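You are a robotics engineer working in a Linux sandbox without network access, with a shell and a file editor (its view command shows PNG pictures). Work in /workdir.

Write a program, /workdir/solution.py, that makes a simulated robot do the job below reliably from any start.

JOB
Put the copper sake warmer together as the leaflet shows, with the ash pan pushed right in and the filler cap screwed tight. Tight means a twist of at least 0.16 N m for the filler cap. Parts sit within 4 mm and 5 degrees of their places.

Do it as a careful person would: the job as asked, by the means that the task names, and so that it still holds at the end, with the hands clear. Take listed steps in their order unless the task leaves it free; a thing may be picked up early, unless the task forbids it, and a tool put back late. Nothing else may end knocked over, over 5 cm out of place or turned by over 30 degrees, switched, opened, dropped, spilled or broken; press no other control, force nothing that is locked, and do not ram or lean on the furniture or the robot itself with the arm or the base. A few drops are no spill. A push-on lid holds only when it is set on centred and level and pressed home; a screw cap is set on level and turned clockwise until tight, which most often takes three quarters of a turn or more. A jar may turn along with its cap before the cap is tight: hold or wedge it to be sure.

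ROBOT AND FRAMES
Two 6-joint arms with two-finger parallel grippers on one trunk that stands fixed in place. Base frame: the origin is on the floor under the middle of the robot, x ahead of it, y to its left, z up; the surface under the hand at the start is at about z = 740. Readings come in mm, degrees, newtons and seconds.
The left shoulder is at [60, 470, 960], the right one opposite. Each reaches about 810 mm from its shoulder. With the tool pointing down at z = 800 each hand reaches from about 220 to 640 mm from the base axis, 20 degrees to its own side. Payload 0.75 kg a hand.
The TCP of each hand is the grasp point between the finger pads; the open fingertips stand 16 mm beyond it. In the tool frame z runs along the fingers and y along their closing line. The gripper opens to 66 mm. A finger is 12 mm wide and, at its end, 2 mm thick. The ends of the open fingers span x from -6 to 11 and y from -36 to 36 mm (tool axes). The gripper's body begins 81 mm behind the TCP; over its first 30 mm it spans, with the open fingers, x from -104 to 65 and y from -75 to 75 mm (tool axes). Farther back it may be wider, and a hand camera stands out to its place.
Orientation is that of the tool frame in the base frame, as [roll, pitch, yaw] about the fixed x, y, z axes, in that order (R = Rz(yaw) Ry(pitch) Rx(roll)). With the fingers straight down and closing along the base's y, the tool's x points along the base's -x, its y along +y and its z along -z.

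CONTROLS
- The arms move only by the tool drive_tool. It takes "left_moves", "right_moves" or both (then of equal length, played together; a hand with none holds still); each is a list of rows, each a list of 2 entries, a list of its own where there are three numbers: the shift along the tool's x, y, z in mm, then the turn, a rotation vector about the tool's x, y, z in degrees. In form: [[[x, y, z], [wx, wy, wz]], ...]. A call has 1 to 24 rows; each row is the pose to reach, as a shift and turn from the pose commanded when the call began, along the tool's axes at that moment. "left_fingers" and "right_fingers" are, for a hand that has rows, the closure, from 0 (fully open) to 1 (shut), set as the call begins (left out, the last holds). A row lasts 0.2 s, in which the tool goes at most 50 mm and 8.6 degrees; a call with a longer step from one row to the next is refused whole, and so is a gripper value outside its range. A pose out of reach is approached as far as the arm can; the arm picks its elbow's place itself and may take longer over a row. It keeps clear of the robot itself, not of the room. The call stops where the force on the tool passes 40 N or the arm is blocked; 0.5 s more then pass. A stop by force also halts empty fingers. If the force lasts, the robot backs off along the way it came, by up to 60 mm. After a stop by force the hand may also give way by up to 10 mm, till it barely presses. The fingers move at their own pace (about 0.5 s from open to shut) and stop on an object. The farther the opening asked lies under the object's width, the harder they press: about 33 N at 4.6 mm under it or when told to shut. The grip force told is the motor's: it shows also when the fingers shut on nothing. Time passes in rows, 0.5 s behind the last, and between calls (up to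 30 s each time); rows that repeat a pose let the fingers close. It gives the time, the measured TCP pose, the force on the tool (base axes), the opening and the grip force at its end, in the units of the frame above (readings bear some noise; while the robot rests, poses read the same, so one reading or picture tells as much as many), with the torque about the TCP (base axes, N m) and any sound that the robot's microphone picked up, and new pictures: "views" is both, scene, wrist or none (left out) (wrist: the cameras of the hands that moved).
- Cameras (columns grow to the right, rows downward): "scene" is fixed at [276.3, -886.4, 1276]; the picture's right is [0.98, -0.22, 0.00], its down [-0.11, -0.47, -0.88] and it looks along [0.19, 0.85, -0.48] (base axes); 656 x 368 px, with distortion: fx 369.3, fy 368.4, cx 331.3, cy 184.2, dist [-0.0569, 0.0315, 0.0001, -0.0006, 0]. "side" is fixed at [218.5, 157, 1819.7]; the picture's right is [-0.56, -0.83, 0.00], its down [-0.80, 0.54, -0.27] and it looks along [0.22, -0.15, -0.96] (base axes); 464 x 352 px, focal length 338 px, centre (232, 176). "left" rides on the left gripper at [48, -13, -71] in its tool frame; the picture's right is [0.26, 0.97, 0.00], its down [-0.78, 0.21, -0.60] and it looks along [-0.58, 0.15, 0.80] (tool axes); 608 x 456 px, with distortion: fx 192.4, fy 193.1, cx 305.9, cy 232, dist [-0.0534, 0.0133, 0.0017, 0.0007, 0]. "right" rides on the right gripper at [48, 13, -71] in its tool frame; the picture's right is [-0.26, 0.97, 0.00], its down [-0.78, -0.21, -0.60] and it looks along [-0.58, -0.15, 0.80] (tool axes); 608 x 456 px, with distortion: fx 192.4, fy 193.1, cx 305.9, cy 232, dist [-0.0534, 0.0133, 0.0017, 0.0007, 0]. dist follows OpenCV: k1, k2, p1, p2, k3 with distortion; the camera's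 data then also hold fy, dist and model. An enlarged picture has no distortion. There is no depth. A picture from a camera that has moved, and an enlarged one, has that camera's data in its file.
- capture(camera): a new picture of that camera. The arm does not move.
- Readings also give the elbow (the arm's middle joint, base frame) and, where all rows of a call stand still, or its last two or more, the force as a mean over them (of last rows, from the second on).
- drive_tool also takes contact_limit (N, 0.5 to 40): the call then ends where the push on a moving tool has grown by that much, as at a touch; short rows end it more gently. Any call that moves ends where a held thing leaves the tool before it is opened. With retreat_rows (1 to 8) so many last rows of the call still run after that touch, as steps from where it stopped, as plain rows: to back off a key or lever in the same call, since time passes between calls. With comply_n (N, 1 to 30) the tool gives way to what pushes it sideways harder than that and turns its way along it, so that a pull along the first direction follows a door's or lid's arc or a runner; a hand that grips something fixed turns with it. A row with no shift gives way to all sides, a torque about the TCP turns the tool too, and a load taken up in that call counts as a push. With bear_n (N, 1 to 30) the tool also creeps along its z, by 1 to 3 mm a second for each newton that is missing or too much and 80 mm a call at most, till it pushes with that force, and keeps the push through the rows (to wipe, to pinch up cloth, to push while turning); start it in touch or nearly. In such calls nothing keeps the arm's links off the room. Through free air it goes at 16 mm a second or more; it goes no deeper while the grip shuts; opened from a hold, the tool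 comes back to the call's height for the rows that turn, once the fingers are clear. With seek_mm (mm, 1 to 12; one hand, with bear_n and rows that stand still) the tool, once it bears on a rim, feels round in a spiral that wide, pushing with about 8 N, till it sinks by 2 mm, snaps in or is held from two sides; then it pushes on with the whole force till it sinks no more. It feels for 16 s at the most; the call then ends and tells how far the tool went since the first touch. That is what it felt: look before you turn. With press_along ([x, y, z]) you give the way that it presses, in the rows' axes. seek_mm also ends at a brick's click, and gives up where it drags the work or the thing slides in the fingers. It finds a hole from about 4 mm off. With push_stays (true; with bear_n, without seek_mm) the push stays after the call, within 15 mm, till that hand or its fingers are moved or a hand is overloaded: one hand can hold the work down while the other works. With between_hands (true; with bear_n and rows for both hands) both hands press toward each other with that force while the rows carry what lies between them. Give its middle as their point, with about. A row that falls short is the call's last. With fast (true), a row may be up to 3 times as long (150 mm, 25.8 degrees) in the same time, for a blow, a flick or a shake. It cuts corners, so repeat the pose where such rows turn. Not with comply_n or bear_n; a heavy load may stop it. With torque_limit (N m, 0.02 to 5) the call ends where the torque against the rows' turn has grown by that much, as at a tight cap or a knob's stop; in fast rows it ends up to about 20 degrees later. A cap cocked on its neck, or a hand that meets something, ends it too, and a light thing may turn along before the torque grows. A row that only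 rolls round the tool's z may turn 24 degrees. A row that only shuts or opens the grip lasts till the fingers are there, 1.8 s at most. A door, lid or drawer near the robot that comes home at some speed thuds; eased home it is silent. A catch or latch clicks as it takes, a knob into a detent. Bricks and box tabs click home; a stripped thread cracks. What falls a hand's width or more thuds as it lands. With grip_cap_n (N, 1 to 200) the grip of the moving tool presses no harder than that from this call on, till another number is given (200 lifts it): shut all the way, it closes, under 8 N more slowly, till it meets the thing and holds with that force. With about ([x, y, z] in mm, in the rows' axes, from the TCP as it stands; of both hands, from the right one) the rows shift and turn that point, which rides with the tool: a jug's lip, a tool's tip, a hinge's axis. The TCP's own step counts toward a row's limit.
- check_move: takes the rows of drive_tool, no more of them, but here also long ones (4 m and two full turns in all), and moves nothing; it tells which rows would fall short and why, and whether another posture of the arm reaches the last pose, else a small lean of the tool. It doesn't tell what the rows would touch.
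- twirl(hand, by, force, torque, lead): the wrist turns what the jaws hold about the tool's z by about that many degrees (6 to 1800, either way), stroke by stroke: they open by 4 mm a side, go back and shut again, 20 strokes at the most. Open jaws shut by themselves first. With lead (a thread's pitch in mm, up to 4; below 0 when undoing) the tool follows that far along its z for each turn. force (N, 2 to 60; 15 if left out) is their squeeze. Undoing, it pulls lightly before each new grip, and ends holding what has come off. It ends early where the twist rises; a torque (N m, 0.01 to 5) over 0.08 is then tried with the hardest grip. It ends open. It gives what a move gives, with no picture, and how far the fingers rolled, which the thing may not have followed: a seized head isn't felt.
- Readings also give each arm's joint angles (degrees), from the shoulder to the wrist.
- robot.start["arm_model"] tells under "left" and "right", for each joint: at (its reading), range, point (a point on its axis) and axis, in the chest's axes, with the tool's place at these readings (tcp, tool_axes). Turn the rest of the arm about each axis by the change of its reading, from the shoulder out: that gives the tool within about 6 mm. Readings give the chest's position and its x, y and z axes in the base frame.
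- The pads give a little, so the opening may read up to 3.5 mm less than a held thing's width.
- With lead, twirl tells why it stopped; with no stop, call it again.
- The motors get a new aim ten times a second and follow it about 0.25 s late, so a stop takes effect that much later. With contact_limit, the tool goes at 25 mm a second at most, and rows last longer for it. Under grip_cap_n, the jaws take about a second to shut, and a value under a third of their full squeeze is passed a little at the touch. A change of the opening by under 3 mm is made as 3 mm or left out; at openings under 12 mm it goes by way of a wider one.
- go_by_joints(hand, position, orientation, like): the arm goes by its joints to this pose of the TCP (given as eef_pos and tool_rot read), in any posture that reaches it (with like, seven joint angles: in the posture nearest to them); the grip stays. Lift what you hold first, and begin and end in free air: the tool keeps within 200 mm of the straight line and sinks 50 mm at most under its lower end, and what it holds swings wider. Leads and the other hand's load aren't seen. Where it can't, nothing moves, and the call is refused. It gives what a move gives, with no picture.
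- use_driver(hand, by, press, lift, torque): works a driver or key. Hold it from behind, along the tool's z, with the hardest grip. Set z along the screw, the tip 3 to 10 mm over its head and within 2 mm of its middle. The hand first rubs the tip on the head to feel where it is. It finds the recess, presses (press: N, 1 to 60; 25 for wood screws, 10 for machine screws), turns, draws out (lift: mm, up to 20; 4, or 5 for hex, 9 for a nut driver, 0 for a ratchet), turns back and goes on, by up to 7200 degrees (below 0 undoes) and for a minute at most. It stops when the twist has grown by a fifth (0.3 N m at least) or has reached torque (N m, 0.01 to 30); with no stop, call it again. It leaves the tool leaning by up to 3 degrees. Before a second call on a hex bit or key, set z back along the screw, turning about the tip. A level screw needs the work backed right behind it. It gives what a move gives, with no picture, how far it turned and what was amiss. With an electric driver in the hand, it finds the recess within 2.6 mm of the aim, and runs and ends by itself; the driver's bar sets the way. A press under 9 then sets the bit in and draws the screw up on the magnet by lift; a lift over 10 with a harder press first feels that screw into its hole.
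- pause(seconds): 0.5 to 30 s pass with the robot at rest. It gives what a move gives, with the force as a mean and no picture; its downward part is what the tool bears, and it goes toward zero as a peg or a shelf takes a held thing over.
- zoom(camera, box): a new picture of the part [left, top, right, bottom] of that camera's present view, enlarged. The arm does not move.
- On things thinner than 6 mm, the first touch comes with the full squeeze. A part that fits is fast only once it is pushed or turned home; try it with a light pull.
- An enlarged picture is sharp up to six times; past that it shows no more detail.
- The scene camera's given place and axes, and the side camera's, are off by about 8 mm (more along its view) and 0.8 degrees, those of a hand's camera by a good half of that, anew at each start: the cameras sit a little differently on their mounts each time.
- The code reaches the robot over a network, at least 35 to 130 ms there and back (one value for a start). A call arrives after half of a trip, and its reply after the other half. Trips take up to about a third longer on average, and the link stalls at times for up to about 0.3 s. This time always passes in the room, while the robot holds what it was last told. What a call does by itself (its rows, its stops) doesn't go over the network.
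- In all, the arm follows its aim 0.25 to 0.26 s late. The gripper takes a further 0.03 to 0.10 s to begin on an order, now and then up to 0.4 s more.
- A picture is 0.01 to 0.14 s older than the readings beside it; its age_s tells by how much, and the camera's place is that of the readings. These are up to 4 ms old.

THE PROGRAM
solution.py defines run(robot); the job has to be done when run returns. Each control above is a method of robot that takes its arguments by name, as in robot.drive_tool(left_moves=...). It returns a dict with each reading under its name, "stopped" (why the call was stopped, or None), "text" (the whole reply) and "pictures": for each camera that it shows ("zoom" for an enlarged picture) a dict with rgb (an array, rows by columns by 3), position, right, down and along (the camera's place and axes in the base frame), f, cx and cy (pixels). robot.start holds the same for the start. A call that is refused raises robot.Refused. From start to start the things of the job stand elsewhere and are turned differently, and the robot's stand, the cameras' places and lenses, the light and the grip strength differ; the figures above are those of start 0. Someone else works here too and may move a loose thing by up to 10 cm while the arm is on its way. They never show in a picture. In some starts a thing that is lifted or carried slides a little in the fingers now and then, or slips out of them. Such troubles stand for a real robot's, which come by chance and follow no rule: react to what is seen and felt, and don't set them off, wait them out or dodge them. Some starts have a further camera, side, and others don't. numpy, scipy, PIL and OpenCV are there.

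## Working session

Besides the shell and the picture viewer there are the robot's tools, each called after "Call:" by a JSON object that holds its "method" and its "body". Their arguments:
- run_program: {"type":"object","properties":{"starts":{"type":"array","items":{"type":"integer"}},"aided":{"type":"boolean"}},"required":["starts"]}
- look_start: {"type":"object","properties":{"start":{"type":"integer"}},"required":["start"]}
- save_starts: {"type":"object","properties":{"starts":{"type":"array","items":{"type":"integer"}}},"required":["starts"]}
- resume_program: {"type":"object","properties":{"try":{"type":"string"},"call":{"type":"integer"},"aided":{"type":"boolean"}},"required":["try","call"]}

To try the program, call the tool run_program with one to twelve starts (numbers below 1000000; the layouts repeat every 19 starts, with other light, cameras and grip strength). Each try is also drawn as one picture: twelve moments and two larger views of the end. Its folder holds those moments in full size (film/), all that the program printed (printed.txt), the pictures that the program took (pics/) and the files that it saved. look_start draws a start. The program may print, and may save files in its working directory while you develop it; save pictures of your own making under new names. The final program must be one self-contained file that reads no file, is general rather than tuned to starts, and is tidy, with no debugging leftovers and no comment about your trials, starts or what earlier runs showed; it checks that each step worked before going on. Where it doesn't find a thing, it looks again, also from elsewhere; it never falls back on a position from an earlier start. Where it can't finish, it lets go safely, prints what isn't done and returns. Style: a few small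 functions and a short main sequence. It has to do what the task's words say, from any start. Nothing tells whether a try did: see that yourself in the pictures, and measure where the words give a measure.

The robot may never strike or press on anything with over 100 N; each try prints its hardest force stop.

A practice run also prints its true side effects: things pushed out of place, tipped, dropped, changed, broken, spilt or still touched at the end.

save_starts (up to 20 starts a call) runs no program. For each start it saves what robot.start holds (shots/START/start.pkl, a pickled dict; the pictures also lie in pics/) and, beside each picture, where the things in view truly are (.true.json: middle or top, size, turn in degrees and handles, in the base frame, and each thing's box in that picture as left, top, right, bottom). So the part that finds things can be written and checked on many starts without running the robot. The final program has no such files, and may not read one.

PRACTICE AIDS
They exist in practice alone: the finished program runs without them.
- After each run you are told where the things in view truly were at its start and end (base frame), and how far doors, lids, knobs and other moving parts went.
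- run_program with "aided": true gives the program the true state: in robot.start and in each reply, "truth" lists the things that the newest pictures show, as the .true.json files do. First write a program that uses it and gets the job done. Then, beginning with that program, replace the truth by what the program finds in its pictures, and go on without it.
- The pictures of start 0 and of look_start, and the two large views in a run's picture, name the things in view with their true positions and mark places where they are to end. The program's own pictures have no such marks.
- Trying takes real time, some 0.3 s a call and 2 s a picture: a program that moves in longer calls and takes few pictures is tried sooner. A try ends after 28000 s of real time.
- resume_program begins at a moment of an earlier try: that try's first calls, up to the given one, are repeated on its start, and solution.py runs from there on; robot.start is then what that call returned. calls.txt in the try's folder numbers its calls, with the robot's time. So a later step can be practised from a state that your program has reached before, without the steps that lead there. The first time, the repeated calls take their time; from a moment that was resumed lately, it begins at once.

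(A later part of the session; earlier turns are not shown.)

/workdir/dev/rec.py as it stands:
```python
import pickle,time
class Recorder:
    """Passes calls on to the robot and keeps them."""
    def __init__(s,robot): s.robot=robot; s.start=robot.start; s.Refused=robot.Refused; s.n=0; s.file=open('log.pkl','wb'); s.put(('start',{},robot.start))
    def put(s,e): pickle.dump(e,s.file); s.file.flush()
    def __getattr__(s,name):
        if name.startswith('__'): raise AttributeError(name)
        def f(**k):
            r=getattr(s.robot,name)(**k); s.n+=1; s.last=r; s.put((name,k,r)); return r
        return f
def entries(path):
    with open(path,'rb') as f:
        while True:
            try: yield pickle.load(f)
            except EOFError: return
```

Call:
{"method": "run_program", "body": {"starts": [3,4,5,6,7,8]}}

```text
start 3: the program crashed; ended at 0 s after 1 calls; force stops 0; side effects: none; picture: runs/011_start3/film.png
truly, at the start (base frame, mm): copper warmer body middle [656.0, 55.0, 809.0], turned -95.0 degrees; ash pan middle [390.0, 239.0, 755.0], turned -87.0 degrees; iron fire pot middle [529.0, 416.0, 778.0], turned -115.0 degrees; charcoal briquette middle [459.0, 324.0, 763.0], turned -98.0 degrees; snack grill middle [702.0, 308.0, 772.0], turned 10.0 degrees; bath cover middle [470.0, -297.0, 757.0], turned -125.0 degrees; tin beaker middle [617.0, -195.0, 798.0], turned -96.0 degrees; beaker lid middle [352.0, 74.0, 754.0], turned -106.0 degrees; tin beaker middle [616.0, -316.0, 798.0], turned -83.0 degrees; beaker lid middle [373.0, -79.0, 754.0], turned -53.0 degrees; sake thermometer middle [629.0, 454.0, 786.0], turned -90.0 degrees; filler cap middle [468.0, 67.0, 749.0], turned -66.0 degrees
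truly, at the end (base frame, mm): copper warmer body middle [656.0, 55.0, 809.0], turned -95.0 degrees; ash pan middle [390.0, 239.0, 755.0], turned -87.0 degrees; iron fire pot middle [529.0, 416.0, 778.0], turned -115.0 degrees; charcoal briquette middle [459.0, 324.0, 763.0], turned -98.0 degrees; snack grill middle [702.0, 308.0, 772.0], turned 10.0 degrees; bath cover middle [470.0, -297.0, 757.0], turned -125.0 degrees; tin beaker middle [617.0, -195.0, 798.0], turned -96.0 degrees; beaker lid middle [352.0, 74.0, 754.0], turned -106.0 degrees; tin beaker middle [616.0, -316.0, 798.0], turned -83.0 degrees; beaker lid middle [373.0, -79.0, 754.0], turned -53.0 degrees; sake thermometer middle [629.0, 454.0, 786.0], turned -90.0 degrees; filler cap middle [468.0, 67.0, 749.0], turned -66.0 degrees
Traceback (most recent call last):
  File "solution.py", line 6, in run
    S.right.move(tool_pose([300,-470,1050],0,0),250)
    ~~~~~~~~~~~~^^^^^^^^^^^^^^^^^^^^^^^^^^^^^^^^^^^^
  File "/workdir/dev/main.py", line 564, in move
    reply = self.send(aims + aims[-1:], **options)
  File "/workdir/dev/main.py", line 547, in send
    return self.call("drive_tool", **{self.name + "_moves": rows}, **options)
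           ~~~~~~~~~^^^^^^^^^^^^^^^^^^^^^^^^^^^^^^^^^^^^^^^^^^^^^^^^^^^^^^^^^
  File "/workdir/dev/main.py", line 538, in call
    reply = getattr(self.robot, control)(**arguments)
  File "/workdir/dev/rec.py", line 9, in f
    r=getattr(s.robot,name)(**k); s.n+=1; s.last=r; s.put((name,k,r)); return r
Refused: row 4 steps farther than a row can; nothing moved

start 4: the program crashed; ended at 0 s after 1 calls; force stops 0; side effects: none; picture: runs/011_start4/film.png
truly, at the start (base frame, mm): copper warmer body middle [585.0, -84.0, 809.0], turned -96.0 degrees; ash pan middle [399.0, 166.0, 755.0], turned -66.0 degrees; iron fire pot middle [551.0, 287.0, 778.0], turned -85.0 degrees; charcoal briquette middle [395.0, 285.0, 763.0], turned -81.0 degrees; snack grill middle [715.0, 158.0, 772.0], turned 28.0 degrees; bath cover middle [446.0, -384.0, 757.0], turned -60.0 degrees; tin beaker middle [628.0, -295.0, 798.0], turned -101.0 degrees; beaker lid middle [399.0, -130.0, 754.0], turned -91.0 degrees; tin beaker middle [604.0, -397.0, 798.0], turned -63.0 degrees; beaker lid middle [434.0, -221.0, 754.0], turned -117.0 degrees; sake thermometer middle [629.0, 354.0, 786.0], turned -90.0 degrees; filler cap middle [406.0, -72.0, 749.0], turned -90.0 degrees
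truly, at the end (base frame, mm): copper warmer body middle [585.0, -84.0, 809.0], turned -96.0 degrees; ash pan middle [399.0, 166.0, 755.0], turned -66.0 degrees; iron fire pot middle [551.0, 287.0, 778.0], turned -85.0 degrees; charcoal briquette middle [395.0, 285.0, 763.0], turned -81.0 degrees; snack grill middle [715.0, 158.0, 772.0], turned 28.0 degrees; bath cover middle [446.0, -384.0, 757.0], turned -60.0 degrees; tin beaker middle [628.0, -295.0, 798.0], turned -101.0 degrees; beaker lid middle [399.0, -130.0, 754.0], turned -91.0 degrees; tin beaker middle [604.0, -397.0, 798.0], turned -63.0 degrees; beaker lid middle [434.0, -221.0, 754.0], turned -117.0 degrees; sake thermometer middle [629.0, 354.0, 786.0], turned -90.0 degrees; filler cap middle [406.0, -72.0, 749.0], turned -90.0 degrees
Traceback (most recent call last):
  File "solution.py", line 6, in run
    S.right.move(tool_pose([300,-470,1050],0,0),250)
    ~~~~~~~~~~~~^^^^^^^^^^^^^^^^^^^^^^^^^^^^^^^^^^^^
  File "/workdir/dev/main.py", line 564, in move
    reply = self.send(aims + aims[-1:], **options)
  File "/workdir/dev/main.py", line 547, in send
    return self.call("drive_tool", **{self.name + "_moves": rows}, **options)
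           ~~~~~~~~~^^^^^^^^^^^^^^^^^^^^^^^^^^^^^^^^^^^^^^^^^^^^^^^^^^^^^^^^^
  File "/workdir/dev/main.py", line 538, in call
    reply = getattr(self.robot, control)(**arguments)
  File "/workdir/dev/rec.py", line 9, in f
    r=getattr(s.robot,name)(**k); s.n+=1; s.last=r; s.put((name,k,r)); return r
Refused: row 4 steps farther than a row can; nothing moved

start 5: the program crashed; ended at 0 s after 1 calls; force stops 0; side effects: none; picture: runs/011_start5/film.png
truly, at the start (base frame, mm): copper warmer body middle [621.0, 45.0, 809.0], turned -67.0 degrees; ash pan middle [397.0, 182.0, 755.0], turned -94.0 degrees; iron fire pot middle [551.0, 448.0, 778.0], turned -78.0 degrees; charcoal briquette middle [541.0, 353.0, 763.0], turned -130.0 degrees; snack grill middle [648.0, 306.0, 772.0], turned 7.0 degrees; bath cover middle [392.0, -263.0, 757.0], turned -102.0 degrees; tin beaker middle [547.0, -174.0, 798.0], turned -61.0 degrees; beaker lid middle [420.0, -56.0, 754.0], turned -82.0 degrees; tin beaker middle [553.0, -326.0, 798.0], turned -54.0 degrees; beaker lid middle [421.0, -131.0, 754.0], turned -101.0 degrees; sake thermometer middle [629.0, 454.0, 786.0], turned -90.0 degrees; filler cap middle [394.0, 67.0, 749.0], turned -69.0 degrees
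truly, at the end (base frame, mm): copper warmer body middle [621.0, 45.0, 809.0], turned -67.0 degrees; ash pan middle [397.0, 182.0, 755.0], turned -94.0 degrees; iron fire pot middle [551.0, 448.0, 778.0], turned -78.0 degrees; charcoal briquette middle [541.0, 353.0, 763.0], turned -130.0 degrees; snack grill middle [648.0, 306.0, 772.0], turned 7.0 degrees; bath cover middle [392.0, -263.0, 757.0], turned -102.0 degrees; tin beaker middle [547.0, -174.0, 798.0], turned -61.0 degrees; beaker lid middle [420.0, -56.0, 754.0], turned -82.0 degrees; tin beaker middle [553.0, -326.0, 798.0], turned -54.0 degrees; beaker lid middle [421.0, -131.0, 754.0], turned -101.0 degrees; sake thermometer middle [629.0, 454.0, 786.0], turned -90.0 degrees; filler cap middle [394.0, 67.0, 749.0], turned -69.0 degrees
Traceback (most recent call last):
  File "solution.py", line 6, in run
    S.right.move(tool_pose([300,-470,1050],0,0),250)
    ~~~~~~~~~~~~^^^^^^^^^^^^^^^^^^^^^^^^^^^^^^^^^^^^
  File "/workdir/dev/main.py", line 564, in move
    reply = self.send(aims + aims[-1:], **options)
  File "/workdir/dev/main.py", line 547, in send
    return self.call("drive_tool", **{self.name + "_moves": rows}, **options)
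           ~~~~~~~~~^^^^^^^^^^^^^^^^^^^^^^^^^^^^^^^^^^^^^^^^^^^^^^^^^^^^^^^^^
  File "/workdir/dev/main.py", line 538, in call
    reply = getattr(self.robot, control)(**arguments)
  File "/workdir/dev/rec.py", line 9, in f
    r=getattr(s.robot,name)(**k); s.n+=1; s.last=r; s.put((name,k,r)); return r
Refused: row 4 steps farther than a row can; nothing moved

start 6: the program crashed; ended at 0 s after 1 calls; force stops 0; side effects: none; picture: runs/011_start6/film.png
truly, at the start (base frame, mm): copper warmer body middle [582.0, -37.0, 809.0], turned -92.0 degrees; ash pan middle [407.0, 118.0, 755.0], turned -87.0 degrees; iron fire pot middle [551.0, 313.0, 778.0], turned -94.0 degrees; charcoal briquette middle [327.0, 209.0, 763.0], turned -96.0 degrees; snack grill middle [713.0, 225.0, 772.0], turned 39.0 degrees; bath cover middle [445.0, -347.0, 757.0], turned -86.0 degrees; tin beaker middle [581.0, -309.0, 798.0], turned -88.0 degrees; beaker lid middle [404.0, -93.0, 754.0], turned -82.0 degrees; tin beaker middle [562.0, -419.0, 798.0], turned -73.0 degrees; beaker lid middle [348.0, -190.0, 754.0], turned -69.0 degrees; sake thermometer middle [629.0, 354.0, 786.0], turned -90.0 degrees; filler cap middle [388.0, 25.0, 749.0], turned -73.0 degrees
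truly, at the end (base frame, mm): copper warmer body middle [582.0, -37.0, 809.0], turned -92.0 degrees; ash pan middle [407.0, 118.0, 755.0], turned -87.0 degrees; iron fire pot middle [551.0, 313.0, 778.0], turned -94.0 degrees; charcoal briquette middle [327.0, 209.0, 763.0], turned -96.0 degrees; snack grill middle [713.0, 225.0, 772.0], turned 39.0 degrees; bath cover middle [445.0, -347.0, 757.0], turned -86.0 degrees; tin beaker middle [581.0, -309.0, 798.0], turned -88.0 degrees; beaker lid middle [404.0, -93.0, 754.0], turned -82.0 degrees; tin beaker middle [562.0, -419.0, 798.0], turned -73.0 degrees; beaker lid middle [348.0, -190.0, 754.0], turned -69.0 degrees; sake thermometer middle [629.0, 354.0, 786.0], turned -90.0 degrees; filler cap middle [388.0, 25.0, 749.0], turned -73.0 degrees
Traceback (most recent call last):
  File "solution.py", line 6, in run
    S.right.move(tool_pose([300,-470,1050],0,0),250)
    ~~~~~~~~~~~~^^^^^^^^^^^^^^^^^^^^^^^^^^^^^^^^^^^^
  File "/workdir/dev/main.py", line 564, in move
    reply = self.send(aims + aims[-1:], **options)
  File "/workdir/dev/main.py", line 547, in send
    return self.call("drive_tool", **{self.name + "_moves": rows}, **options)
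           ~~~~~~~~~^^^^^^^^^^^^^^^^^^^^^^^^^^^^^^^^^^^^^^^^^^^^^^^^^^^^^^^^^
  File "/workdir/dev/main.py", line 538, in call
    reply = getattr(self.robot, control)(**arguments)
  File "/workdir/dev/rec.py", line 9, in f
    r=getattr(s.robot,name)(**k); s.n+=1; s.last=r; s.put((name,k,r)); return r
Refused: row 3 steps farther than a row can; nothing moved

start 7: the program crashed; ended at 0 s after 1 calls; force stops 0; side effects: none; picture: runs/011_start7/film.png
truly, at the start (base frame, mm): copper warmer body middle [628.0, 24.0, 809.0], turned -86.0 degrees; ash pan middle [410.0, 233.0, 755.0], turned -77.0 degrees; iron fire pot middle [553.0, 389.0, 778.0], turned -102.0 degrees; charcoal briquette middle [448.0, 407.0, 763.0], turned -58.0 degrees; snack grill middle [747.0, 316.0, 772.0], turned -14.0 degrees; bath cover middle [473.0, -297.0, 757.0], turned -78.0 degrees; tin beaker middle [644.0, -217.0, 798.0], turned -83.0 degrees; beaker lid middle [403.0, -40.0, 754.0], turned -76.0 degrees; tin beaker middle [595.0, -333.0, 798.0], turned -90.0 degrees; beaker lid middle [471.0, -136.0, 754.0], turned -98.0 degrees; sake thermometer middle [629.0, 454.0, 786.0], turned -90.0 degrees; filler cap middle [411.0, 94.0, 749.0], turned -70.0 degrees
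truly, at the end (base frame, mm): copper warmer body middle [628.0, 24.0, 809.0], turned -86.0 degrees; ash pan middle [410.0, 233.0, 755.0], turned -77.0 degrees; iron fire pot middle [553.0, 389.0, 778.0], turned -102.0 degrees; charcoal briquette middle [448.0, 407.0, 763.0], turned -58.0 degrees; snack grill middle [747.0, 316.0, 772.0], turned -14.0 degrees; bath cover middle [473.0, -297.0, 757.0], turned -78.0 degrees; tin beaker middle [644.0, -217.0, 798.0], turned -83.0 degrees; beaker lid middle [403.0, -40.0, 754.0], turned -76.0 degrees; tin beaker middle [595.0, -333.0, 798.0], turned -90.0 degrees; beaker lid middle [471.0, -136.0, 754.0], turned -98.0 degrees; sake thermometer middle [629.0, 454.0, 786.0], turned -90.0 degrees; filler cap middle [411.0, 94.0, 749.0], turned -70.0 degrees
Traceback (most recent call last):
  File "solution.py", line 6, in run
    S.right.move(tool_pose([300,-470,1050],0,0),250)
    ~~~~~~~~~~~~^^^^^^^^^^^^^^^^^^^^^^^^^^^^^^^^^^^^
  File "/workdir/dev/main.py", line 564, in move
    reply = self.send(aims + aims[-1:], **options)
  File "/workdir/dev/main.py", line 547, in send
    return self.call("drive_tool", **{self.name + "_moves": rows}, **options)
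           ~~~~~~~~~^^^^^^^^^^^^^^^^^^^^^^^^^^^^^^^^^^^^^^^^^^^^^^^^^^^^^^^^^
  File "/workdir/dev/main.py", line 538, in call
    reply = getattr(self.robot, control)(**arguments)
  File "/workdir/dev/rec.py", line 9, in f
    r=getattr(s.robot,name)(**k); s.n+=1; s.last=r; s.put((name,k,r)); return r
Refused: row 3 steps farther than a row can; nothing moved

start 8: the program crashed; ended at 2 s after 2 calls; force stops 0; side effects: none; picture: runs/011_start8/film.png
truly, at the start (base frame, mm): copper warmer body middle [648.0, -162.0, 809.0], turned -102.0 degrees; ash pan middle [421.0, 64.0, 755.0], turned -102.0 degrees; iron fire pot middle [523.0, 179.0, 778.0], turned -110.0 degrees; charcoal briquette middle [438.0, 230.0, 763.0], turned -87.0 degrees; snack grill middle [613.0, 108.0, 772.0], turned 4.0 degrees; bath cover middle [474.0, -460.0, 757.0], turned -97.0 degrees; tin beaker middle [646.0, -374.0, 798.0], turned -118.0 degrees; beaker lid middle [393.0, -246.0, 754.0], turned -125.0 degrees; tin beaker middle [603.0, -512.0, 798.0], turned -99.0 degrees; beaker lid middle [480.0, -321.0, 754.0], turned -70.0 degrees; sake thermometer middle [629.0, 254.0, 786.0], turned -90.0 degrees; filler cap middle [431.0, -84.0, 749.0], turned -53.0 degrees
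truly, at the end (base frame, mm): copper warmer body middle [648.0, -162.0, 809.0], turned -102.0 degrees; ash pan middle [421.0, 64.0, 755.0], turned -102.0 degrees; iron fire pot middle [523.0, 179.0, 778.0], turned -110.0 degrees; charcoal briquette middle [438.0, 230.0, 763.0], turned -87.0 degrees; snack grill middle [613.0, 108.0, 772.0], turned 4.0 degrees; bath cover middle [474.0, -460.0, 757.0], turned -97.0 degrees; tin beaker middle [646.0, -374.0, 798.0], turned -118.0 degrees; beaker lid middle [393.0, -246.0, 754.0], turned -125.0 degrees; tin beaker middle [603.0, -512.0, 798.0], turned -99.0 degrees; beaker lid middle [480.0, -321.0, 754.0], turned -70.0 degrees; sake thermometer middle [629.0, 254.0, 786.0], turned -90.0 degrees; filler cap middle [431.0, -84.0, 749.0], turned -53.0 degrees
Traceback (most recent call last):
  File "solution.py", line 9, in run
    a.move(tool_pose([x,y*sg,z],yaw*sg,tilt),250); a.view()
    ~~~~~~^^^^^^^^^^^^^^^^^^^^^^^^^^^^^^^^^^^^^^^
  File "/workdir/dev/main.py", line 564, in move
    reply = self.send(aims + aims[-1:], **options)
  File "/workdir/dev/main.py", line 547, in send
    return self.call("drive_tool", **{self.name + "_moves": rows}, **options)
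           ~~~~~~~~~^^^^^^^^^^^^^^^^^^^^^^^^^^^^^^^^^^^^^^^^^^^^^^^^^^^^^^^^^
  File "/workdir/dev/main.py", line 538, in call
    reply = getattr(self.robot, control)(**arguments)
  File "/workdir/dev/rec.py", line 9, in f
    r=getattr(s.robot,name)(**k); s.n+=1; s.last=r; s.put((name,k,r)); return r
Refused: row 3 steps farther than a row can; nothing moved
```

```bash
cd /workdir; ls -la . src dev runs; cat solution.py; cat src/a_geometry.py src/b_shapes.py
```

```text
.:
total 72
drwxr-xr-x  8 agent agent  4096 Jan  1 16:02 .
drwxr-xr-x 22 root  root   4096 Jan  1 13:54 ..
drwxr-xr-x  3 agent agent  4096 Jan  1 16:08 dev
drwxr-xr-x  2 agent agent  4096 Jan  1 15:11 pics
drwxr-xr-x 19 agent agent  4096 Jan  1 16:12 runs
drwxr-xr-x 21 agent agent  4096 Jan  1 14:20 shots
-rw-r--r--  1 agent agent   508 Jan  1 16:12 solution.py
drwxr-xr-x  2 agent agent  4096 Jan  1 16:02 src
drwxr-xr-x  3 agent agent  4096 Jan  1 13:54 start0
-rw-r--r--  1 agent agent 36084 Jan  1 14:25 truth19.pkl

dev:
total 372
drwxr-xr-x 3 agent agent   4096 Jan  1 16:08 .
drwxr-xr-x 8 agent agent   4096 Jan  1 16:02 ..
-rw-r--r-- 1 agent agent   2608 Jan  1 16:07 D.pkl
drwxr-xr-x 2 agent agent   4096 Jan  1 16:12 __pycache__
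-rw-r--r-- 1 agent agent   3877 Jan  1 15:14 base.py
-rw-r--r-- 1 agent agent    323 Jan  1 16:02 build.py
-rw-r--r-- 1 agent agent   2165 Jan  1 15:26 calib.py
-rw-r--r-- 1 agent agent   1376 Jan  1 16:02 dbg.py
-rw-r--r-- 1 agent agent   2036 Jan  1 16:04 dims.py
-rw-r--r-- 1 agent agent    457 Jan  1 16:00 fg1.pkl
-rw-r--r-- 1 agent agent   3033 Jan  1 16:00 fg1.py
-rw-r--r-- 1 agent agent   2026 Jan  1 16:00 fg2.py
-rw-r--r-- 1 agent agent   2109 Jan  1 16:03 fg3.py
-rw-r--r-- 1 agent agent   1276 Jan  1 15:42 fr1.py
-rw-r--r-- 1 agent agent 200102 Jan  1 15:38 id1.pkl
-rw-r--r-- 1 agent agent   2565 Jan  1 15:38 id1.py
-rw-r--r-- 1 agent agent   2892 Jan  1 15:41 id2.py
-rw-r--r-- 1 agent agent   4317 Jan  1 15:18 m1.pkl
-rw-r--r-- 1 agent agent   1322 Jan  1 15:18 m1.py
-rw-r--r-- 1 agent agent   4351 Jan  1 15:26 m2.pkl
-rw-r--r-- 1 agent agent   1400 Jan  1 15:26 m2.py
-rw-r--r-- 1 agent agent    475 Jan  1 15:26 m3.py
-rw-r--r-- 1 agent agent   4317 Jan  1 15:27 m4.pkl
-rw-r--r-- 1 agent agent   1340 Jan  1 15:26 m4.py
-rw-r--r-- 1 agent agent  28397 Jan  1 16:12 main.py
-rw-r--r-- 1 agent agent   2360 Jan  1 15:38 models.py
-rw-r--r-- 1 agent agent    759 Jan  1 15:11 mont.py
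-rw-r--r-- 1 agent agent   1325 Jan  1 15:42 plot.py
-rw-r--r-- 1 agent agent   2591 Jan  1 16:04 pm.py
-rw-r--r-- 1 agent agent    661 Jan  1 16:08 rec.py
-rw-r--r-- 1 agent agent    768 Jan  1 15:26 rect.py
-rw-r--r-- 1 agent agent    574 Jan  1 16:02 t1.py
-rw-r--r-- 1 agent agent   1728 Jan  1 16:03 t2.py
-rw-r--r-- 1 agent agent   2065 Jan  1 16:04 t3.py
-rw-r--r-- 1 agent agent   6819 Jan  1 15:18 vis.py

runs:
total 76
drwxr-xr-x 19 agent agent 4096 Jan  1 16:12 .
drwxr-xr-x  8 agent agent 4096 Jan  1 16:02 ..
drwxr-xr-x  4 agent agent 4096 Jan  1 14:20 002_start0
drwxr-xr-x  4 agent agent 4096 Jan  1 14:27 003_start0
drwxr-xr-x  4 agent agent 4096 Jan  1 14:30 004_start0
drwxr-xr-x  4 agent agent 4096 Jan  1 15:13 005_start0
drwxr-xr-x  4 agent agent 4096 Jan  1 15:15 006_start0
drwxr-xr-x  4 agent agent 4096 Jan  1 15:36 007_start0
drwxr-xr-x  4 agent agent 4096 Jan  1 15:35 007_start1
drwxr-xr-x  4 agent agent 4096 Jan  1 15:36 007_start2
drwxr-xr-x  4 agent agent 4096 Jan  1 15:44 008_start1
drwxr-xr-x  4 agent agent 4096 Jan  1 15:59 009_start1
drwxr-xr-x  4 agent agent 4096 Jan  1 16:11 010_start1
drwxr-xr-x  4 agent agent 4096 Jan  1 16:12 011_start3
drwxr-xr-x  4 agent agent 4096 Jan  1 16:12 011_start4
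drwxr-xr-x  4 agent agent 4096 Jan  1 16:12 011_start5
drwxr-xr-x  4 agent agent 4096 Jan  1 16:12 011_start6
drwxr-xr-x  4 agent agent 4096 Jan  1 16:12 011_start7
drwxr-xr-x  4 agent agent 4096 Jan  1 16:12 011_start8

src:
total 48
drwxr-xr-x 2 agent agent 4096 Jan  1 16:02 .
drwxr-xr-x 8 agent agent 4096 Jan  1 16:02 ..
-rw-r--r-- 1 agent agent 1956 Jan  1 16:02 a_geometry.py
-rw-r--r-- 1 agent agent 5659 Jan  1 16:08 b_shapes.py
-rw-r--r-- 1 agent agent 8228 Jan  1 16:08 c_vision.py
-rw-r--r-- 1 agent agent 2742 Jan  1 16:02 d_belief.py
-rw-r--r-- 1 agent agent 7576 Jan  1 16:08 e_arm.py
-rw-r--r-- 1 agent agent 2238 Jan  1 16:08 f_cell.py
import sys; sys.path.insert(0,'/workdir/dev')
from dbg import *
from rec import Recorder
def run(robot):
    S=Scene(Recorder(robot))
    S.right.move(tool_pose([300,-470,1050],0,0),250)
    for a,sg in((S.left,1),(S.right,-1)):
        for x,y,z,yaw,tilt in((430,40,1060,-10,25),(370,40,1000,-35,0),(520,140,1020,15,15),(400,240,1020,-45,20),(550,330,1000,-10,15),(370,330,1000,10,0)):
            a.move(tool_pose([x,y*sg,z],yaw*sg,tilt),250); a.view()
        a.move(tool_pose([300,470*sg,1050],0,0),250)
"""Puts the copper sake warmer together with two soft arms and their hand cameras.

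Lengths are in mm and angles in degrees. A pose is a 4 x 4 matrix; a twist is a shift and a
rotation vector. Every part is known by its edges. One Kalman filter holds the poses of the parts
together with the errors of the arms' readings, and each picture corrects both.
"""
import itertools

import cv2
import numpy as np
from numpy.linalg import inv, norm, solve
from scipy.spatial import ConvexHull
from scipy.spatial.transform import Rotation

TABLE = 740.0
UP = np.array([0.0, 0.0, 1.0])
RANDOM = np.random.default_rng(0)


class GiveUp(Exception):
    """A step cannot be finished."""


# ---------------------------------------------------------------- geometry

def pose(shift=(0, 0, 0), turn=(0, 0, 0)):
    T = np.eye(4)
    T[:3, :3] = cv2.Rodrigues(np.radians(np.array(turn, float)))[0]
    T[:3, 3] = shift
    return T


def rotvec(T):
    return Rotation.from_matrix(T[:3, :3]).as_rotvec(degrees=True)


def apply(T, points):
    return np.asarray(points, float) @ T[:3, :3].T + T[:3, 3]


def unit(v):
    return v / (norm(v, axis=-1, keepdims=True) + 1e-9)


def heading(v):
    return np.degrees(np.arctan2(v[1], v[0]))


def wrap(angle, period=360):
    return (angle + period / 2) % period - period / 2


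def nudge(d):
    return pose(d[:3], d[3:])


def gap(A, B):
    """The twist from A to B, in the axes of A."""
    D = inv(A) @ B
    return np.r_[D[:3, 3], rotvec(D)]


def twist(A, B):
    """The twist from A to B, in base axes."""
    return np.r_[B[:3, 3] - A[:3, 3], rotvec(B @ inv(A))]


def twisted(T, d):
    out = pose(turn=d[3:]) @ T
    out[:3, 3] = T[:3, 3] + d[:3]
    return out


def raised(T, height):
    return pose(UP * height) @ T


def adjoint(T):
    """Maps a twist in the frame T to the same motion in the frame above it."""
    R = T[:3, :3]
    return np.block([[R, np.radians(np.cross(T[:3, 3], R.T).T)], [0 * R, R]])


# ---------------------------------------------------------------- shapes

class Shape:
    """Edge points with their directions, upright cylinders, and convex solids that hide things."""

    def __init__(self, step=2.5):
        self.step, self.drums, self.solids = step, [], []
        self.edges, self.corners = np.zeros((0, 6)), np.zeros((0, 3))

    def line(self, *points):
        for a, b in zip(np.array(points, float), np.array(points[1:], float)):
            n = int(norm(b - a) / self.step) + 1
            along = a + (np.arange(n)[:, None] + 0.5) / n * (b - a)
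            self.edges = np.vstack([self.edges, np.c_[along, np.tile(unit(b - a), (n, 1))]])
        return self

    def ring(self, r, z, x=0, y=0):
        a = np.linspace(0, 2 * np.pi, max(12, int(2 * np.pi * r / self.step)), endpoint=False)
        c, s = np.cos(a), np.sin(a)
        self.edges = np.vstack([self.edges, np.c_[x + r * c, y + r * s, z + 0 * a, -s, c, 0 * a]])
        return self

    def rect(self, x0, x1, y0, y1, z):
        return self.line((x0, y0, z), (x1, y0, z), (x1, y1, z), (x0, y1, z), (x0, y0, z))

    def panel(self, x0, x1, y, z0, z1):
        return self.line((x0, y, z0), (x1, y, z0), (x1, y, z1), (x0, y, z1), (x0, y, z0))

    def solid(self, points):
        self.corners = np.vstack([self.corners, points])
        self.solids.append(np.unique(ConvexHull(points).equations.round(4), axis=0))
        return self

    def block(self, x0, x1, y0, y1, z0, z1):
        return self.solid(list(itertools.product((x0, x1), (y0, y1), (z0, z1))))

    def box(self, x0, x1, y0, y1, z0, z1, foot=True):
        for x, y in itertools.product((x0, x1), (y0, y1)):
            self.line((x, y, z0), (x, y, z1))
        if foot:
            self.rect(x0, x1, y0, y1, z0)
        return self.rect(x0, x1, y0, y1, z1).block(x0, x1, y0, y1, z0, z1)

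    def drum(self, r, z0, z1, x=0, y=0):
        self.drums.append((x, y, r, z0, z1))
        a = np.arange(20) * np.pi / 10
        return self.solid(np.vstack([np.c_[x + r * np.cos(a), y + r * np.sin(a), z + 0 * a] for z in (z0, z1)]))

    def outline(self, eye):
        """The edge points, with the cylinders' sides as they are seen from eye."""
        edges = [self.edges]
        for x, y, r, z0, z1 in self.drums:
            reach = np.hypot(eye[0] - x, eye[1] - y)
            z = np.arange(z0 + self.step / 2, z1, self.step)
            for side in (1, -1) if reach > r else ():
                a = np.arctan2(eye[1] - y, eye[0] - x) + side * np.arccos(r / reach)
                edges.append(np.c_[np.tile([x + r * np.cos(a), y + r * np.sin(a)], (len(z), 1)), z,
                                   np.tile(UP, (len(z), 1))])
        return np.vstack(edges)

    def hides(self, points, eye, margin):
        hidden = np.zeros(len(points), bool)
        for planes in self.solids:
            a = points @ planes[:, :3].T + planes[:, 3] - margin
            b = planes[:, :3] @ eye + planes[:, 3] - margin
            t = a / (a - b + 1e-12)
            enter = np.where(a > 0, np.where(b > 0, 2, t), 0).max(1)
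            hidden |= enter < np.where((b > 0) & (a <= 0), t, 1).min(1)
        return hidden


FIRE_HOLE, NECK, BATH, TOP = -72.0, 165.5, 52.1, 126.0
LEGS = list(itertools.product((-22, 22), (-50.1, 50.1)))


def body_shape():
    shape = Shape(4).box(-125.2, 125.2, -70, 70, 0, TOP, foot=False).rect(-12.4, 116.6, -62, 62, TOP)
    shape.ring(28.8, TOP, FIRE_HOLE).panel(-107.8, -36.4, -70, 11.4, 38.9).panel(19.2, 85, -70, 49.3, 85.5)
    for x, y in LEGS:
        shape.ring(3.6, TOP, FIRE_HOLE + x, y)
    shape.drum(10.5, TOP, 137, NECK).ring(9.4, 138.2, NECK).drum(15, 121, TOP, NECK).ring(15, TOP, NECK)
    return shape.block(125, NECK + 13, -12, 12, 70, 121)


def pan_shape():
    shape = Shape().box(-35.2, 35.2, -22.6, 73.5, 0, 24.7).rect(-32, 32, -19.4, 70.3, 24.7)
    return shape.box(-39.8, 39.8, -25.5, -22.6, 0, 31).box(-6, 6, -73, -25.5, 3, 26.5)


def pot_shape():
    return Shape().drum(28, 1, 75.5).ring(28, 75.5).ring(23.3, 76).ring(28, 1)


def briquette_shape():
    return Shape().drum(22.1, 0, 45.7).ring(22.1, 45.7).ring(22.1, 0).ring(2.8, 45.7)


def grill_shape():
    shape = Shape().box(-27, 27, -56, 56, 54, 64).rect(-19.1, 19.1, -45.1, 45.1, 64)
    for x, y in LEGS:
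        shape.drum(2.75, 0.3, 54, x, y).ring(2.75, 0.3, x, y)
    return shape


def cover_shape():
    shape = Shape().box(-69, 69, -66.8, 66.8, 7, 10).box(-43.3, -1.7, -35.5, -22.1, 10, 33.2)
    return shape.ring(24.8, 10, -33, 23.9).ring(24.8, 10, 33, 23.9).ring(3, 10, 36, -37)


def beaker_shape():
    return Shape().drum(24, 1.5, 115.7).ring(24, 115.7).ring(21, 116).ring(24, 1.5)


def lid_shape():
    return Shape(2).drum(25, 7, 11).ring(25, 7).ring(25, 11).ring(23, 13).drum(7, 13, 27).ring(7, 13).ring(6, 29)


def thermometer_shape():
    return Shape(2).drum(18, 69.7, 82.6).ring(18, 69.7).ring(18, 82.6).ring(16.1, 84).drum(2.2, 0, 69.7)


def cap_shape():
    return Shape(2).drum(15.9, 1, 17).ring(15.9, 1).ring(15.9, 17).ring(13.9, 19)


def finger_shape(opening):
    shape = Shape(1.5)
    for side in (-1, 1):
        def at(x, y, z):
            return x, side * (opening / 2 + y), z
        shape.line(at(-15.9, 3.5, -24.6), at(-2.8, 0, 16.4), at(7.3, 0, 16.4), at(16.1, 3.1, -24.6))
        shape.line(at(7.3, 1.1, 16.4), at(16.4, 17.3, -24.6))
        section = ((7.2, 16.3, 0.1, 1), (-2.7, 16.3, 0.1, 1), (19, -39, 4.4, 22.5), (-20, -39, 4.9, 22.5))
        shape.solid([at(x, y, z) for x, z, inner, outer in section for y in (inner, outer)])
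        shape.solid([at(x, y, z) for x in (-25, 25) for y in (6, 32) for z in (-85, -42)])
    return shape
```

```bash
cd /workdir; cat src/c_vision.py src/d_belief.py
```

```text
# ---------------------------------------------------------------- pictures

class View:
    """An undistorted picture, with the arm's reading at that moment."""

    def __init__(self, picture, arm):
        self.rgb, self.f, self.centre = picture["rgb"], picture["f"], np.array([picture["cx"], picture["cy"]])
        self.size = np.array(self.rgb.shape[1::-1])
        self.tone = cv2.GaussianBlur(np.log(self.rgb.astype(np.float32) + 25), (0, 0), 0.8)
        self.arm, self.reading, self.fields = arm, arm.reading, {}
        self.T = arm.camera.world

    def pixels(self, points):
        return points[..., :2] / np.maximum(points[..., 2:], 1) * self.f + self.centre

    def contains(self, points):
        pixels = self.pixels(points)
        return (points[..., 2] > 15) & (pixels > 3).all(-1) & (pixels < self.size - 4).all(-1)

    def field(self, blur):
        if blur not in self.fields:
            self.fields[blur] = edge_field(self.tone, blur)
        return self.fields[blur]

    def linearise(self, edges, T):
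        """The pixels of edge points, the edges' normals there, and the pixels' change with a twist of T."""
        points = apply(T, edges[:, :3])
        slope = np.concatenate([np.tile(np.eye(2), (len(points), 1, 1)), -points[:, :2, None] / points[:, 2:, None]], 2)
        slope = slope * self.f / points[:, 2:, None] @ T[:3, :3]
        tangents = unit((slope @ edges[:, 3:, None])[..., 0])
        change = np.concatenate([slope, np.radians(np.cross(edges[:, None, :3], slope))], 2)
        return self.pixels(points), tangents[:, ::-1] * [1, -1], change


def sample(image, pixels):
    return cv2.remap(image, pixels.astype(np.float32), None, cv2.INTER_LINEAR, borderMode=cv2.BORDER_REPLICATE)


def doubled(normals):
    """Directions with their angle doubled, so that opposite ones count alike."""
    return np.stack([normals[..., 0] ** 2 - normals[..., 1] ** 2, 2 * normals[..., 0] * normals[..., 1]], -1)


def edge_field(tone, blur):
    smooth = cv2.GaussianBlur(tone, (0, 0), blur)
    gradient = np.stack([cv2.Sobel(smooth, -1, 1, 0), cv2.Sobel(smooth, -1, 0, 1)], -1) / 8
    return doubled(gradient).sum(2) / ((gradient ** 2).sum((2, 3))[..., None] + 0.0015 / blur ** 1.5)


def visible(view, shape, T, screens):
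    """The edge points of a shape at T, in the camera's frame, that none of the screens hides."""
    eye = inv(T)[:3, 3]
    edges = shape.outline(eye)
    edges = edges[view.contains(apply(T, edges[:, :3]))]
    edges = edges[~shape.hides(edges[:, :3], eye, -0.15)]
    for screen, back in screens:
        edges = edges[~screen.hides(apply(back @ T, edges[:, :3]), back[:3, 3], 0.5)]
    return edges


def guesses(view, edges, T, spread, count):
    """Twists of T, drawn from the covariance spread, at which the edges lie best on the picture's."""
    pixels, normals, change = view.linearise(edges[::len(edges) // 150 + 1], T)
    scatter = np.linalg.cholesky(spread + 1e-9 * np.eye(6))
    change = change @ scatter
    blurred = np.sqrt((change ** 2).sum((1, 2)).mean())
    best = np.zeros((1, 6))
    for width in (1.2, 0.4, 0.15):
        drawn = np.vstack([best, np.resize(best, (1500, 6)) + RANDOM.normal(0, width, (1500, 6))])
        field = view.field(int(np.clip(blurred * width / 7, 1, 4)))
        found = sample(field, pixels + (drawn @ change.reshape(-1, 6).T).reshape(len(drawn), -1, 2))
        merit = np.einsum("ijk,jk->i", found, doubled(normals)) / len(pixels) - 0.002 * (drawn ** 2).sum(1)
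        best = drawn[np.argsort(-merit)[:300]]
        across = best @ np.einsum("ij,ijk->ki", normals, change)
        kept = [0]
        for k in range(len(best)):
            if len(kept) < 15 and abs(across[kept] - across[k]).mean(1).min() > 2:
                kept.append(k)
        best = best[kept]
    return best[:count] @ scatter.T


def edge_peaks(view, pixels, normals, reach):
    """Places and strengths of the picture's edges along each normal."""
    steps = np.arange(-reach - 2, reach + 3)[:, None] * normals[:, None] + pixels[:, None]
    aside = normals[:, None, ::-1] * [1.5, -1.5]
    profile = sum(sample(view.tone, steps + k * aside) for k in (-1, 0, 1)) / 3
    slope = norm(profile[:, 2:] - profile[:, :-2], axis=2) / 2
    a, b, c = slope[:, :-2], slope[:, 1:-1], slope[:, 2:]
    peak = (b >= a) & (b > c)
    places = np.arange(-reach, reach + 1) + peak * 0.5 * (a - c) / np.minimum(a - 2 * b + c, -1e-9)
    return places, peak * b ** 2 / (b ** 2 + 0.03 ** 2)


def fit(view, edges, T, prior, spread, scales):
    """Pulls the edges onto the picture's. Gives the pose, the share that matches, and the information won."""
    stiffness = inv(spread + 1e-9 * np.eye(6))
    fine = max(0.7, 0.25 * view.f / np.median(apply(T, edges[:, :3])[:, 2]))
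    for scale in np.array(scales) * fine:
        pixels, normals, change = view.linearise(edges, T)
        places, strengths = edge_peaks(view, pixels, normals, int(2.5 * scale) + 2)
        J, d, pull = np.einsum("ij,ijk->ik", normals, change), np.zeros(6), stiffness @ gap(T, prior)
        for _ in range(4):
            miss = places - (J @ d)[:, None]
            near = strengths * np.exp(-0.5 * (miss / scale) ** 2)
            weighted = J.T / (near.sum(1) + 0.25) / (3 * scale ** 2)
            information = weighted * near.sum(1) @ J
            d = solve(stiffness + information, pull + weighted @ (near * places).sum(1))
        T = T @ nudge(d)
    return T, (strengths * np.exp(-0.5 * (miss / (1.4 * fine)) ** 2)).max(1).mean(), information


def best_fit(view, shape, prior, spread, screens, tries=4):
    """The best of several fits round the prior, or None if too little of the shape is in view."""
    edges = visible(view, shape, prior, screens)
    if len(edges) < 25:
        return None
    fits = [fit(view, edges, prior @ nudge(d), prior, spread, (3, 2, 1.3, 1))
            for d in guesses(view, edges, prior, spread, tries)]
    stiffness = inv(spread + 1e-9 * np.eye(6))
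    T = max(fits, key=lambda f: f[1] - 0.002 * gap(prior, f[0]) @ stiffness @ gap(prior, f[0]))[0]
    edges = visible(view, shape, T, screens)
    return fit(view, edges, T, prior, spread, (2, 1.3, 1, 1)) if len(edges) >= 25 else None


def top_view(views, height, corner, size, blur):
    """The views' edges laid onto a level plane, in cells of 2 mm."""
    x, y = np.meshgrid(*(corner[k] + 2.0 * np.arange(size[k]) for k in (0, 1)))
    grid = np.stack([x, y, 0 * x + height], -1)
    total, count = 0, 0
    for view in views:
        points = apply(inv(view.T), grid)
        pixels = view.pixels(points)
        clear = view.contains(points) & (pixels[..., 1] < view.centre[1] - 0.1 * view.f)
        weight = clear * np.minimum(1, view.f / 0.7 / np.maximum(points[..., 2], 1)) ** 2
        total = total + weight[..., None] * edge_field(sample(view.tone, pixels), blur)
        count = count + weight[..., None]
    return (total / (count + 0.5)).astype(np.float32)


def spots(views, part, corner, size, blur=1):
    """Poses on the table where the part's top edges show in the views, the best first."""
    field = top_view(views, TABLE + part.foot + part.level, corner, size, blur)
    edges = part.shape.edges[abs(part.shape.edges[:, 2] - part.level) < 3.5]
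    half = int(norm(edges[:, :2], axis=1).max() / 2) + 2
    yaws = np.arange(0, part.period, 120 * blur / half) if part.period else [0]
    merit, turn = np.full(field.shape[:2], -1.0), np.zeros(field.shape[:2])
    for yaw in yaws:
        R = pose(turn=UP * yaw)[:2, :2]
        columns, rows = (edges[:, :2] @ R.T / 2 + half).round().astype(int).T
        kernel = np.zeros((2 * half + 1, 2 * half + 1, 2), np.float32)
        np.add.at(kernel, (rows, columns), -doubled(edges[:, 3:5] @ R.T) / len(edges))
        score = sum(cv2.filter2D(field[..., k], -1, kernel[..., k], borderType=cv2.BORDER_CONSTANT) for k in (0, 1))
        turn[score > merit] = yaw
        merit = np.maximum(merit, score)
    rows, columns = np.nonzero(merit == cv2.dilate(merit, np.ones((9, 9))))
    order = np.argsort(-merit[rows, columns])[:25]
    return [(merit[r, c], pose((corner[0] + 2 * c, corner[1] + 2 * r, TABLE + part.foot), UP * turn[r, c]))
            for r, c in zip(rows[order], columns[order])]


# ---------------------------------------------------------------- what is where

class Belief:
    """A Kalman filter over the errors of all its members."""

    def __init__(self):
        self.P, self.members = np.zeros((0, 0)), []

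    def join(self, member, doubt):
        member.span = slice(len(self.P), len(self.P) + len(doubt))
        self.members.append(member)
        self.P = np.pad(self.P, (0, len(doubt)))
        self.forget(member.span, doubt)

    def forget(self, span, doubt, keep=0.0):
        self.P[span] *= keep
        self.P[:, span] *= keep
        self.P[span, span] += (1 - keep ** 2) * np.diag(np.square(doubt, dtype=float))

    def learn(self, G, d, information):
        """Takes in a fit that moved the pose, which depends on the errors by G, by the twist d."""
        stiffness = inv(G @ self.P @ G.T + 1e-9 * np.eye(6))
        gain = self.P @ G.T @ stiffness
        self.P -= gain @ (inv(stiffness) - inv(stiffness + information)) @ gain.T
        self.P = (self.P + self.P.T) / 2
        for member in self.members:
            member.correct(gain[member.span] @ d)


class Thing:
    """A rigid thing with a pose in the frame of what carries it, or in the base frame."""

    def __init__(self, belief, shape, carrier=None, T=None, doubt=(0,) * 6):
        self.belief, self.shape, self.carrier, self.T = belief, shape, carrier, T
        belief.join(self, doubt)

    @property
    def world(self):
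        return self.T if self.carrier is None else self.carrier.world @ self.T

    def influence(self):
        """How the thing moves in the base frame with each error of the filter."""
        G = np.zeros((6, len(self.belief.P))) if self.carrier is None else self.carrier.influence()
        G[:, self.span] += adjoint(self.world)
        return G

    def correct(self, d):
        if self.T is not None:
            self.T = self.T @ nudge(d)

    def put(self, world, doubt, carrier=None):
        self.carrier, self.T = carrier, world if carrier is None else inv(carrier.world) @ world
        self.belief.forget(self.span, doubt)


class Part(Thing):
    """level: height of the top edges; period: the turn after which it looks the same, 0 if round."""

    def __init__(self, belief, name, shape, level, period=0, foot=0):
        super().__init__(belief, shape)
        self.name, self.level, self.period, self.foot = name, level, period, foot

    def stand(self, world, doubt):
        """Says that the part stands on the table at about this pose."""
        upright = pose((*world[:2, 3], TABLE + self.foot), UP * heading(world[:, 0]))
        loose = 2 if self.foot else 0.1
        self.put(upright, (doubt, doubt, 2 * loose, loose, loose, min(doubt, 6) if self.period else 0.01))
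```

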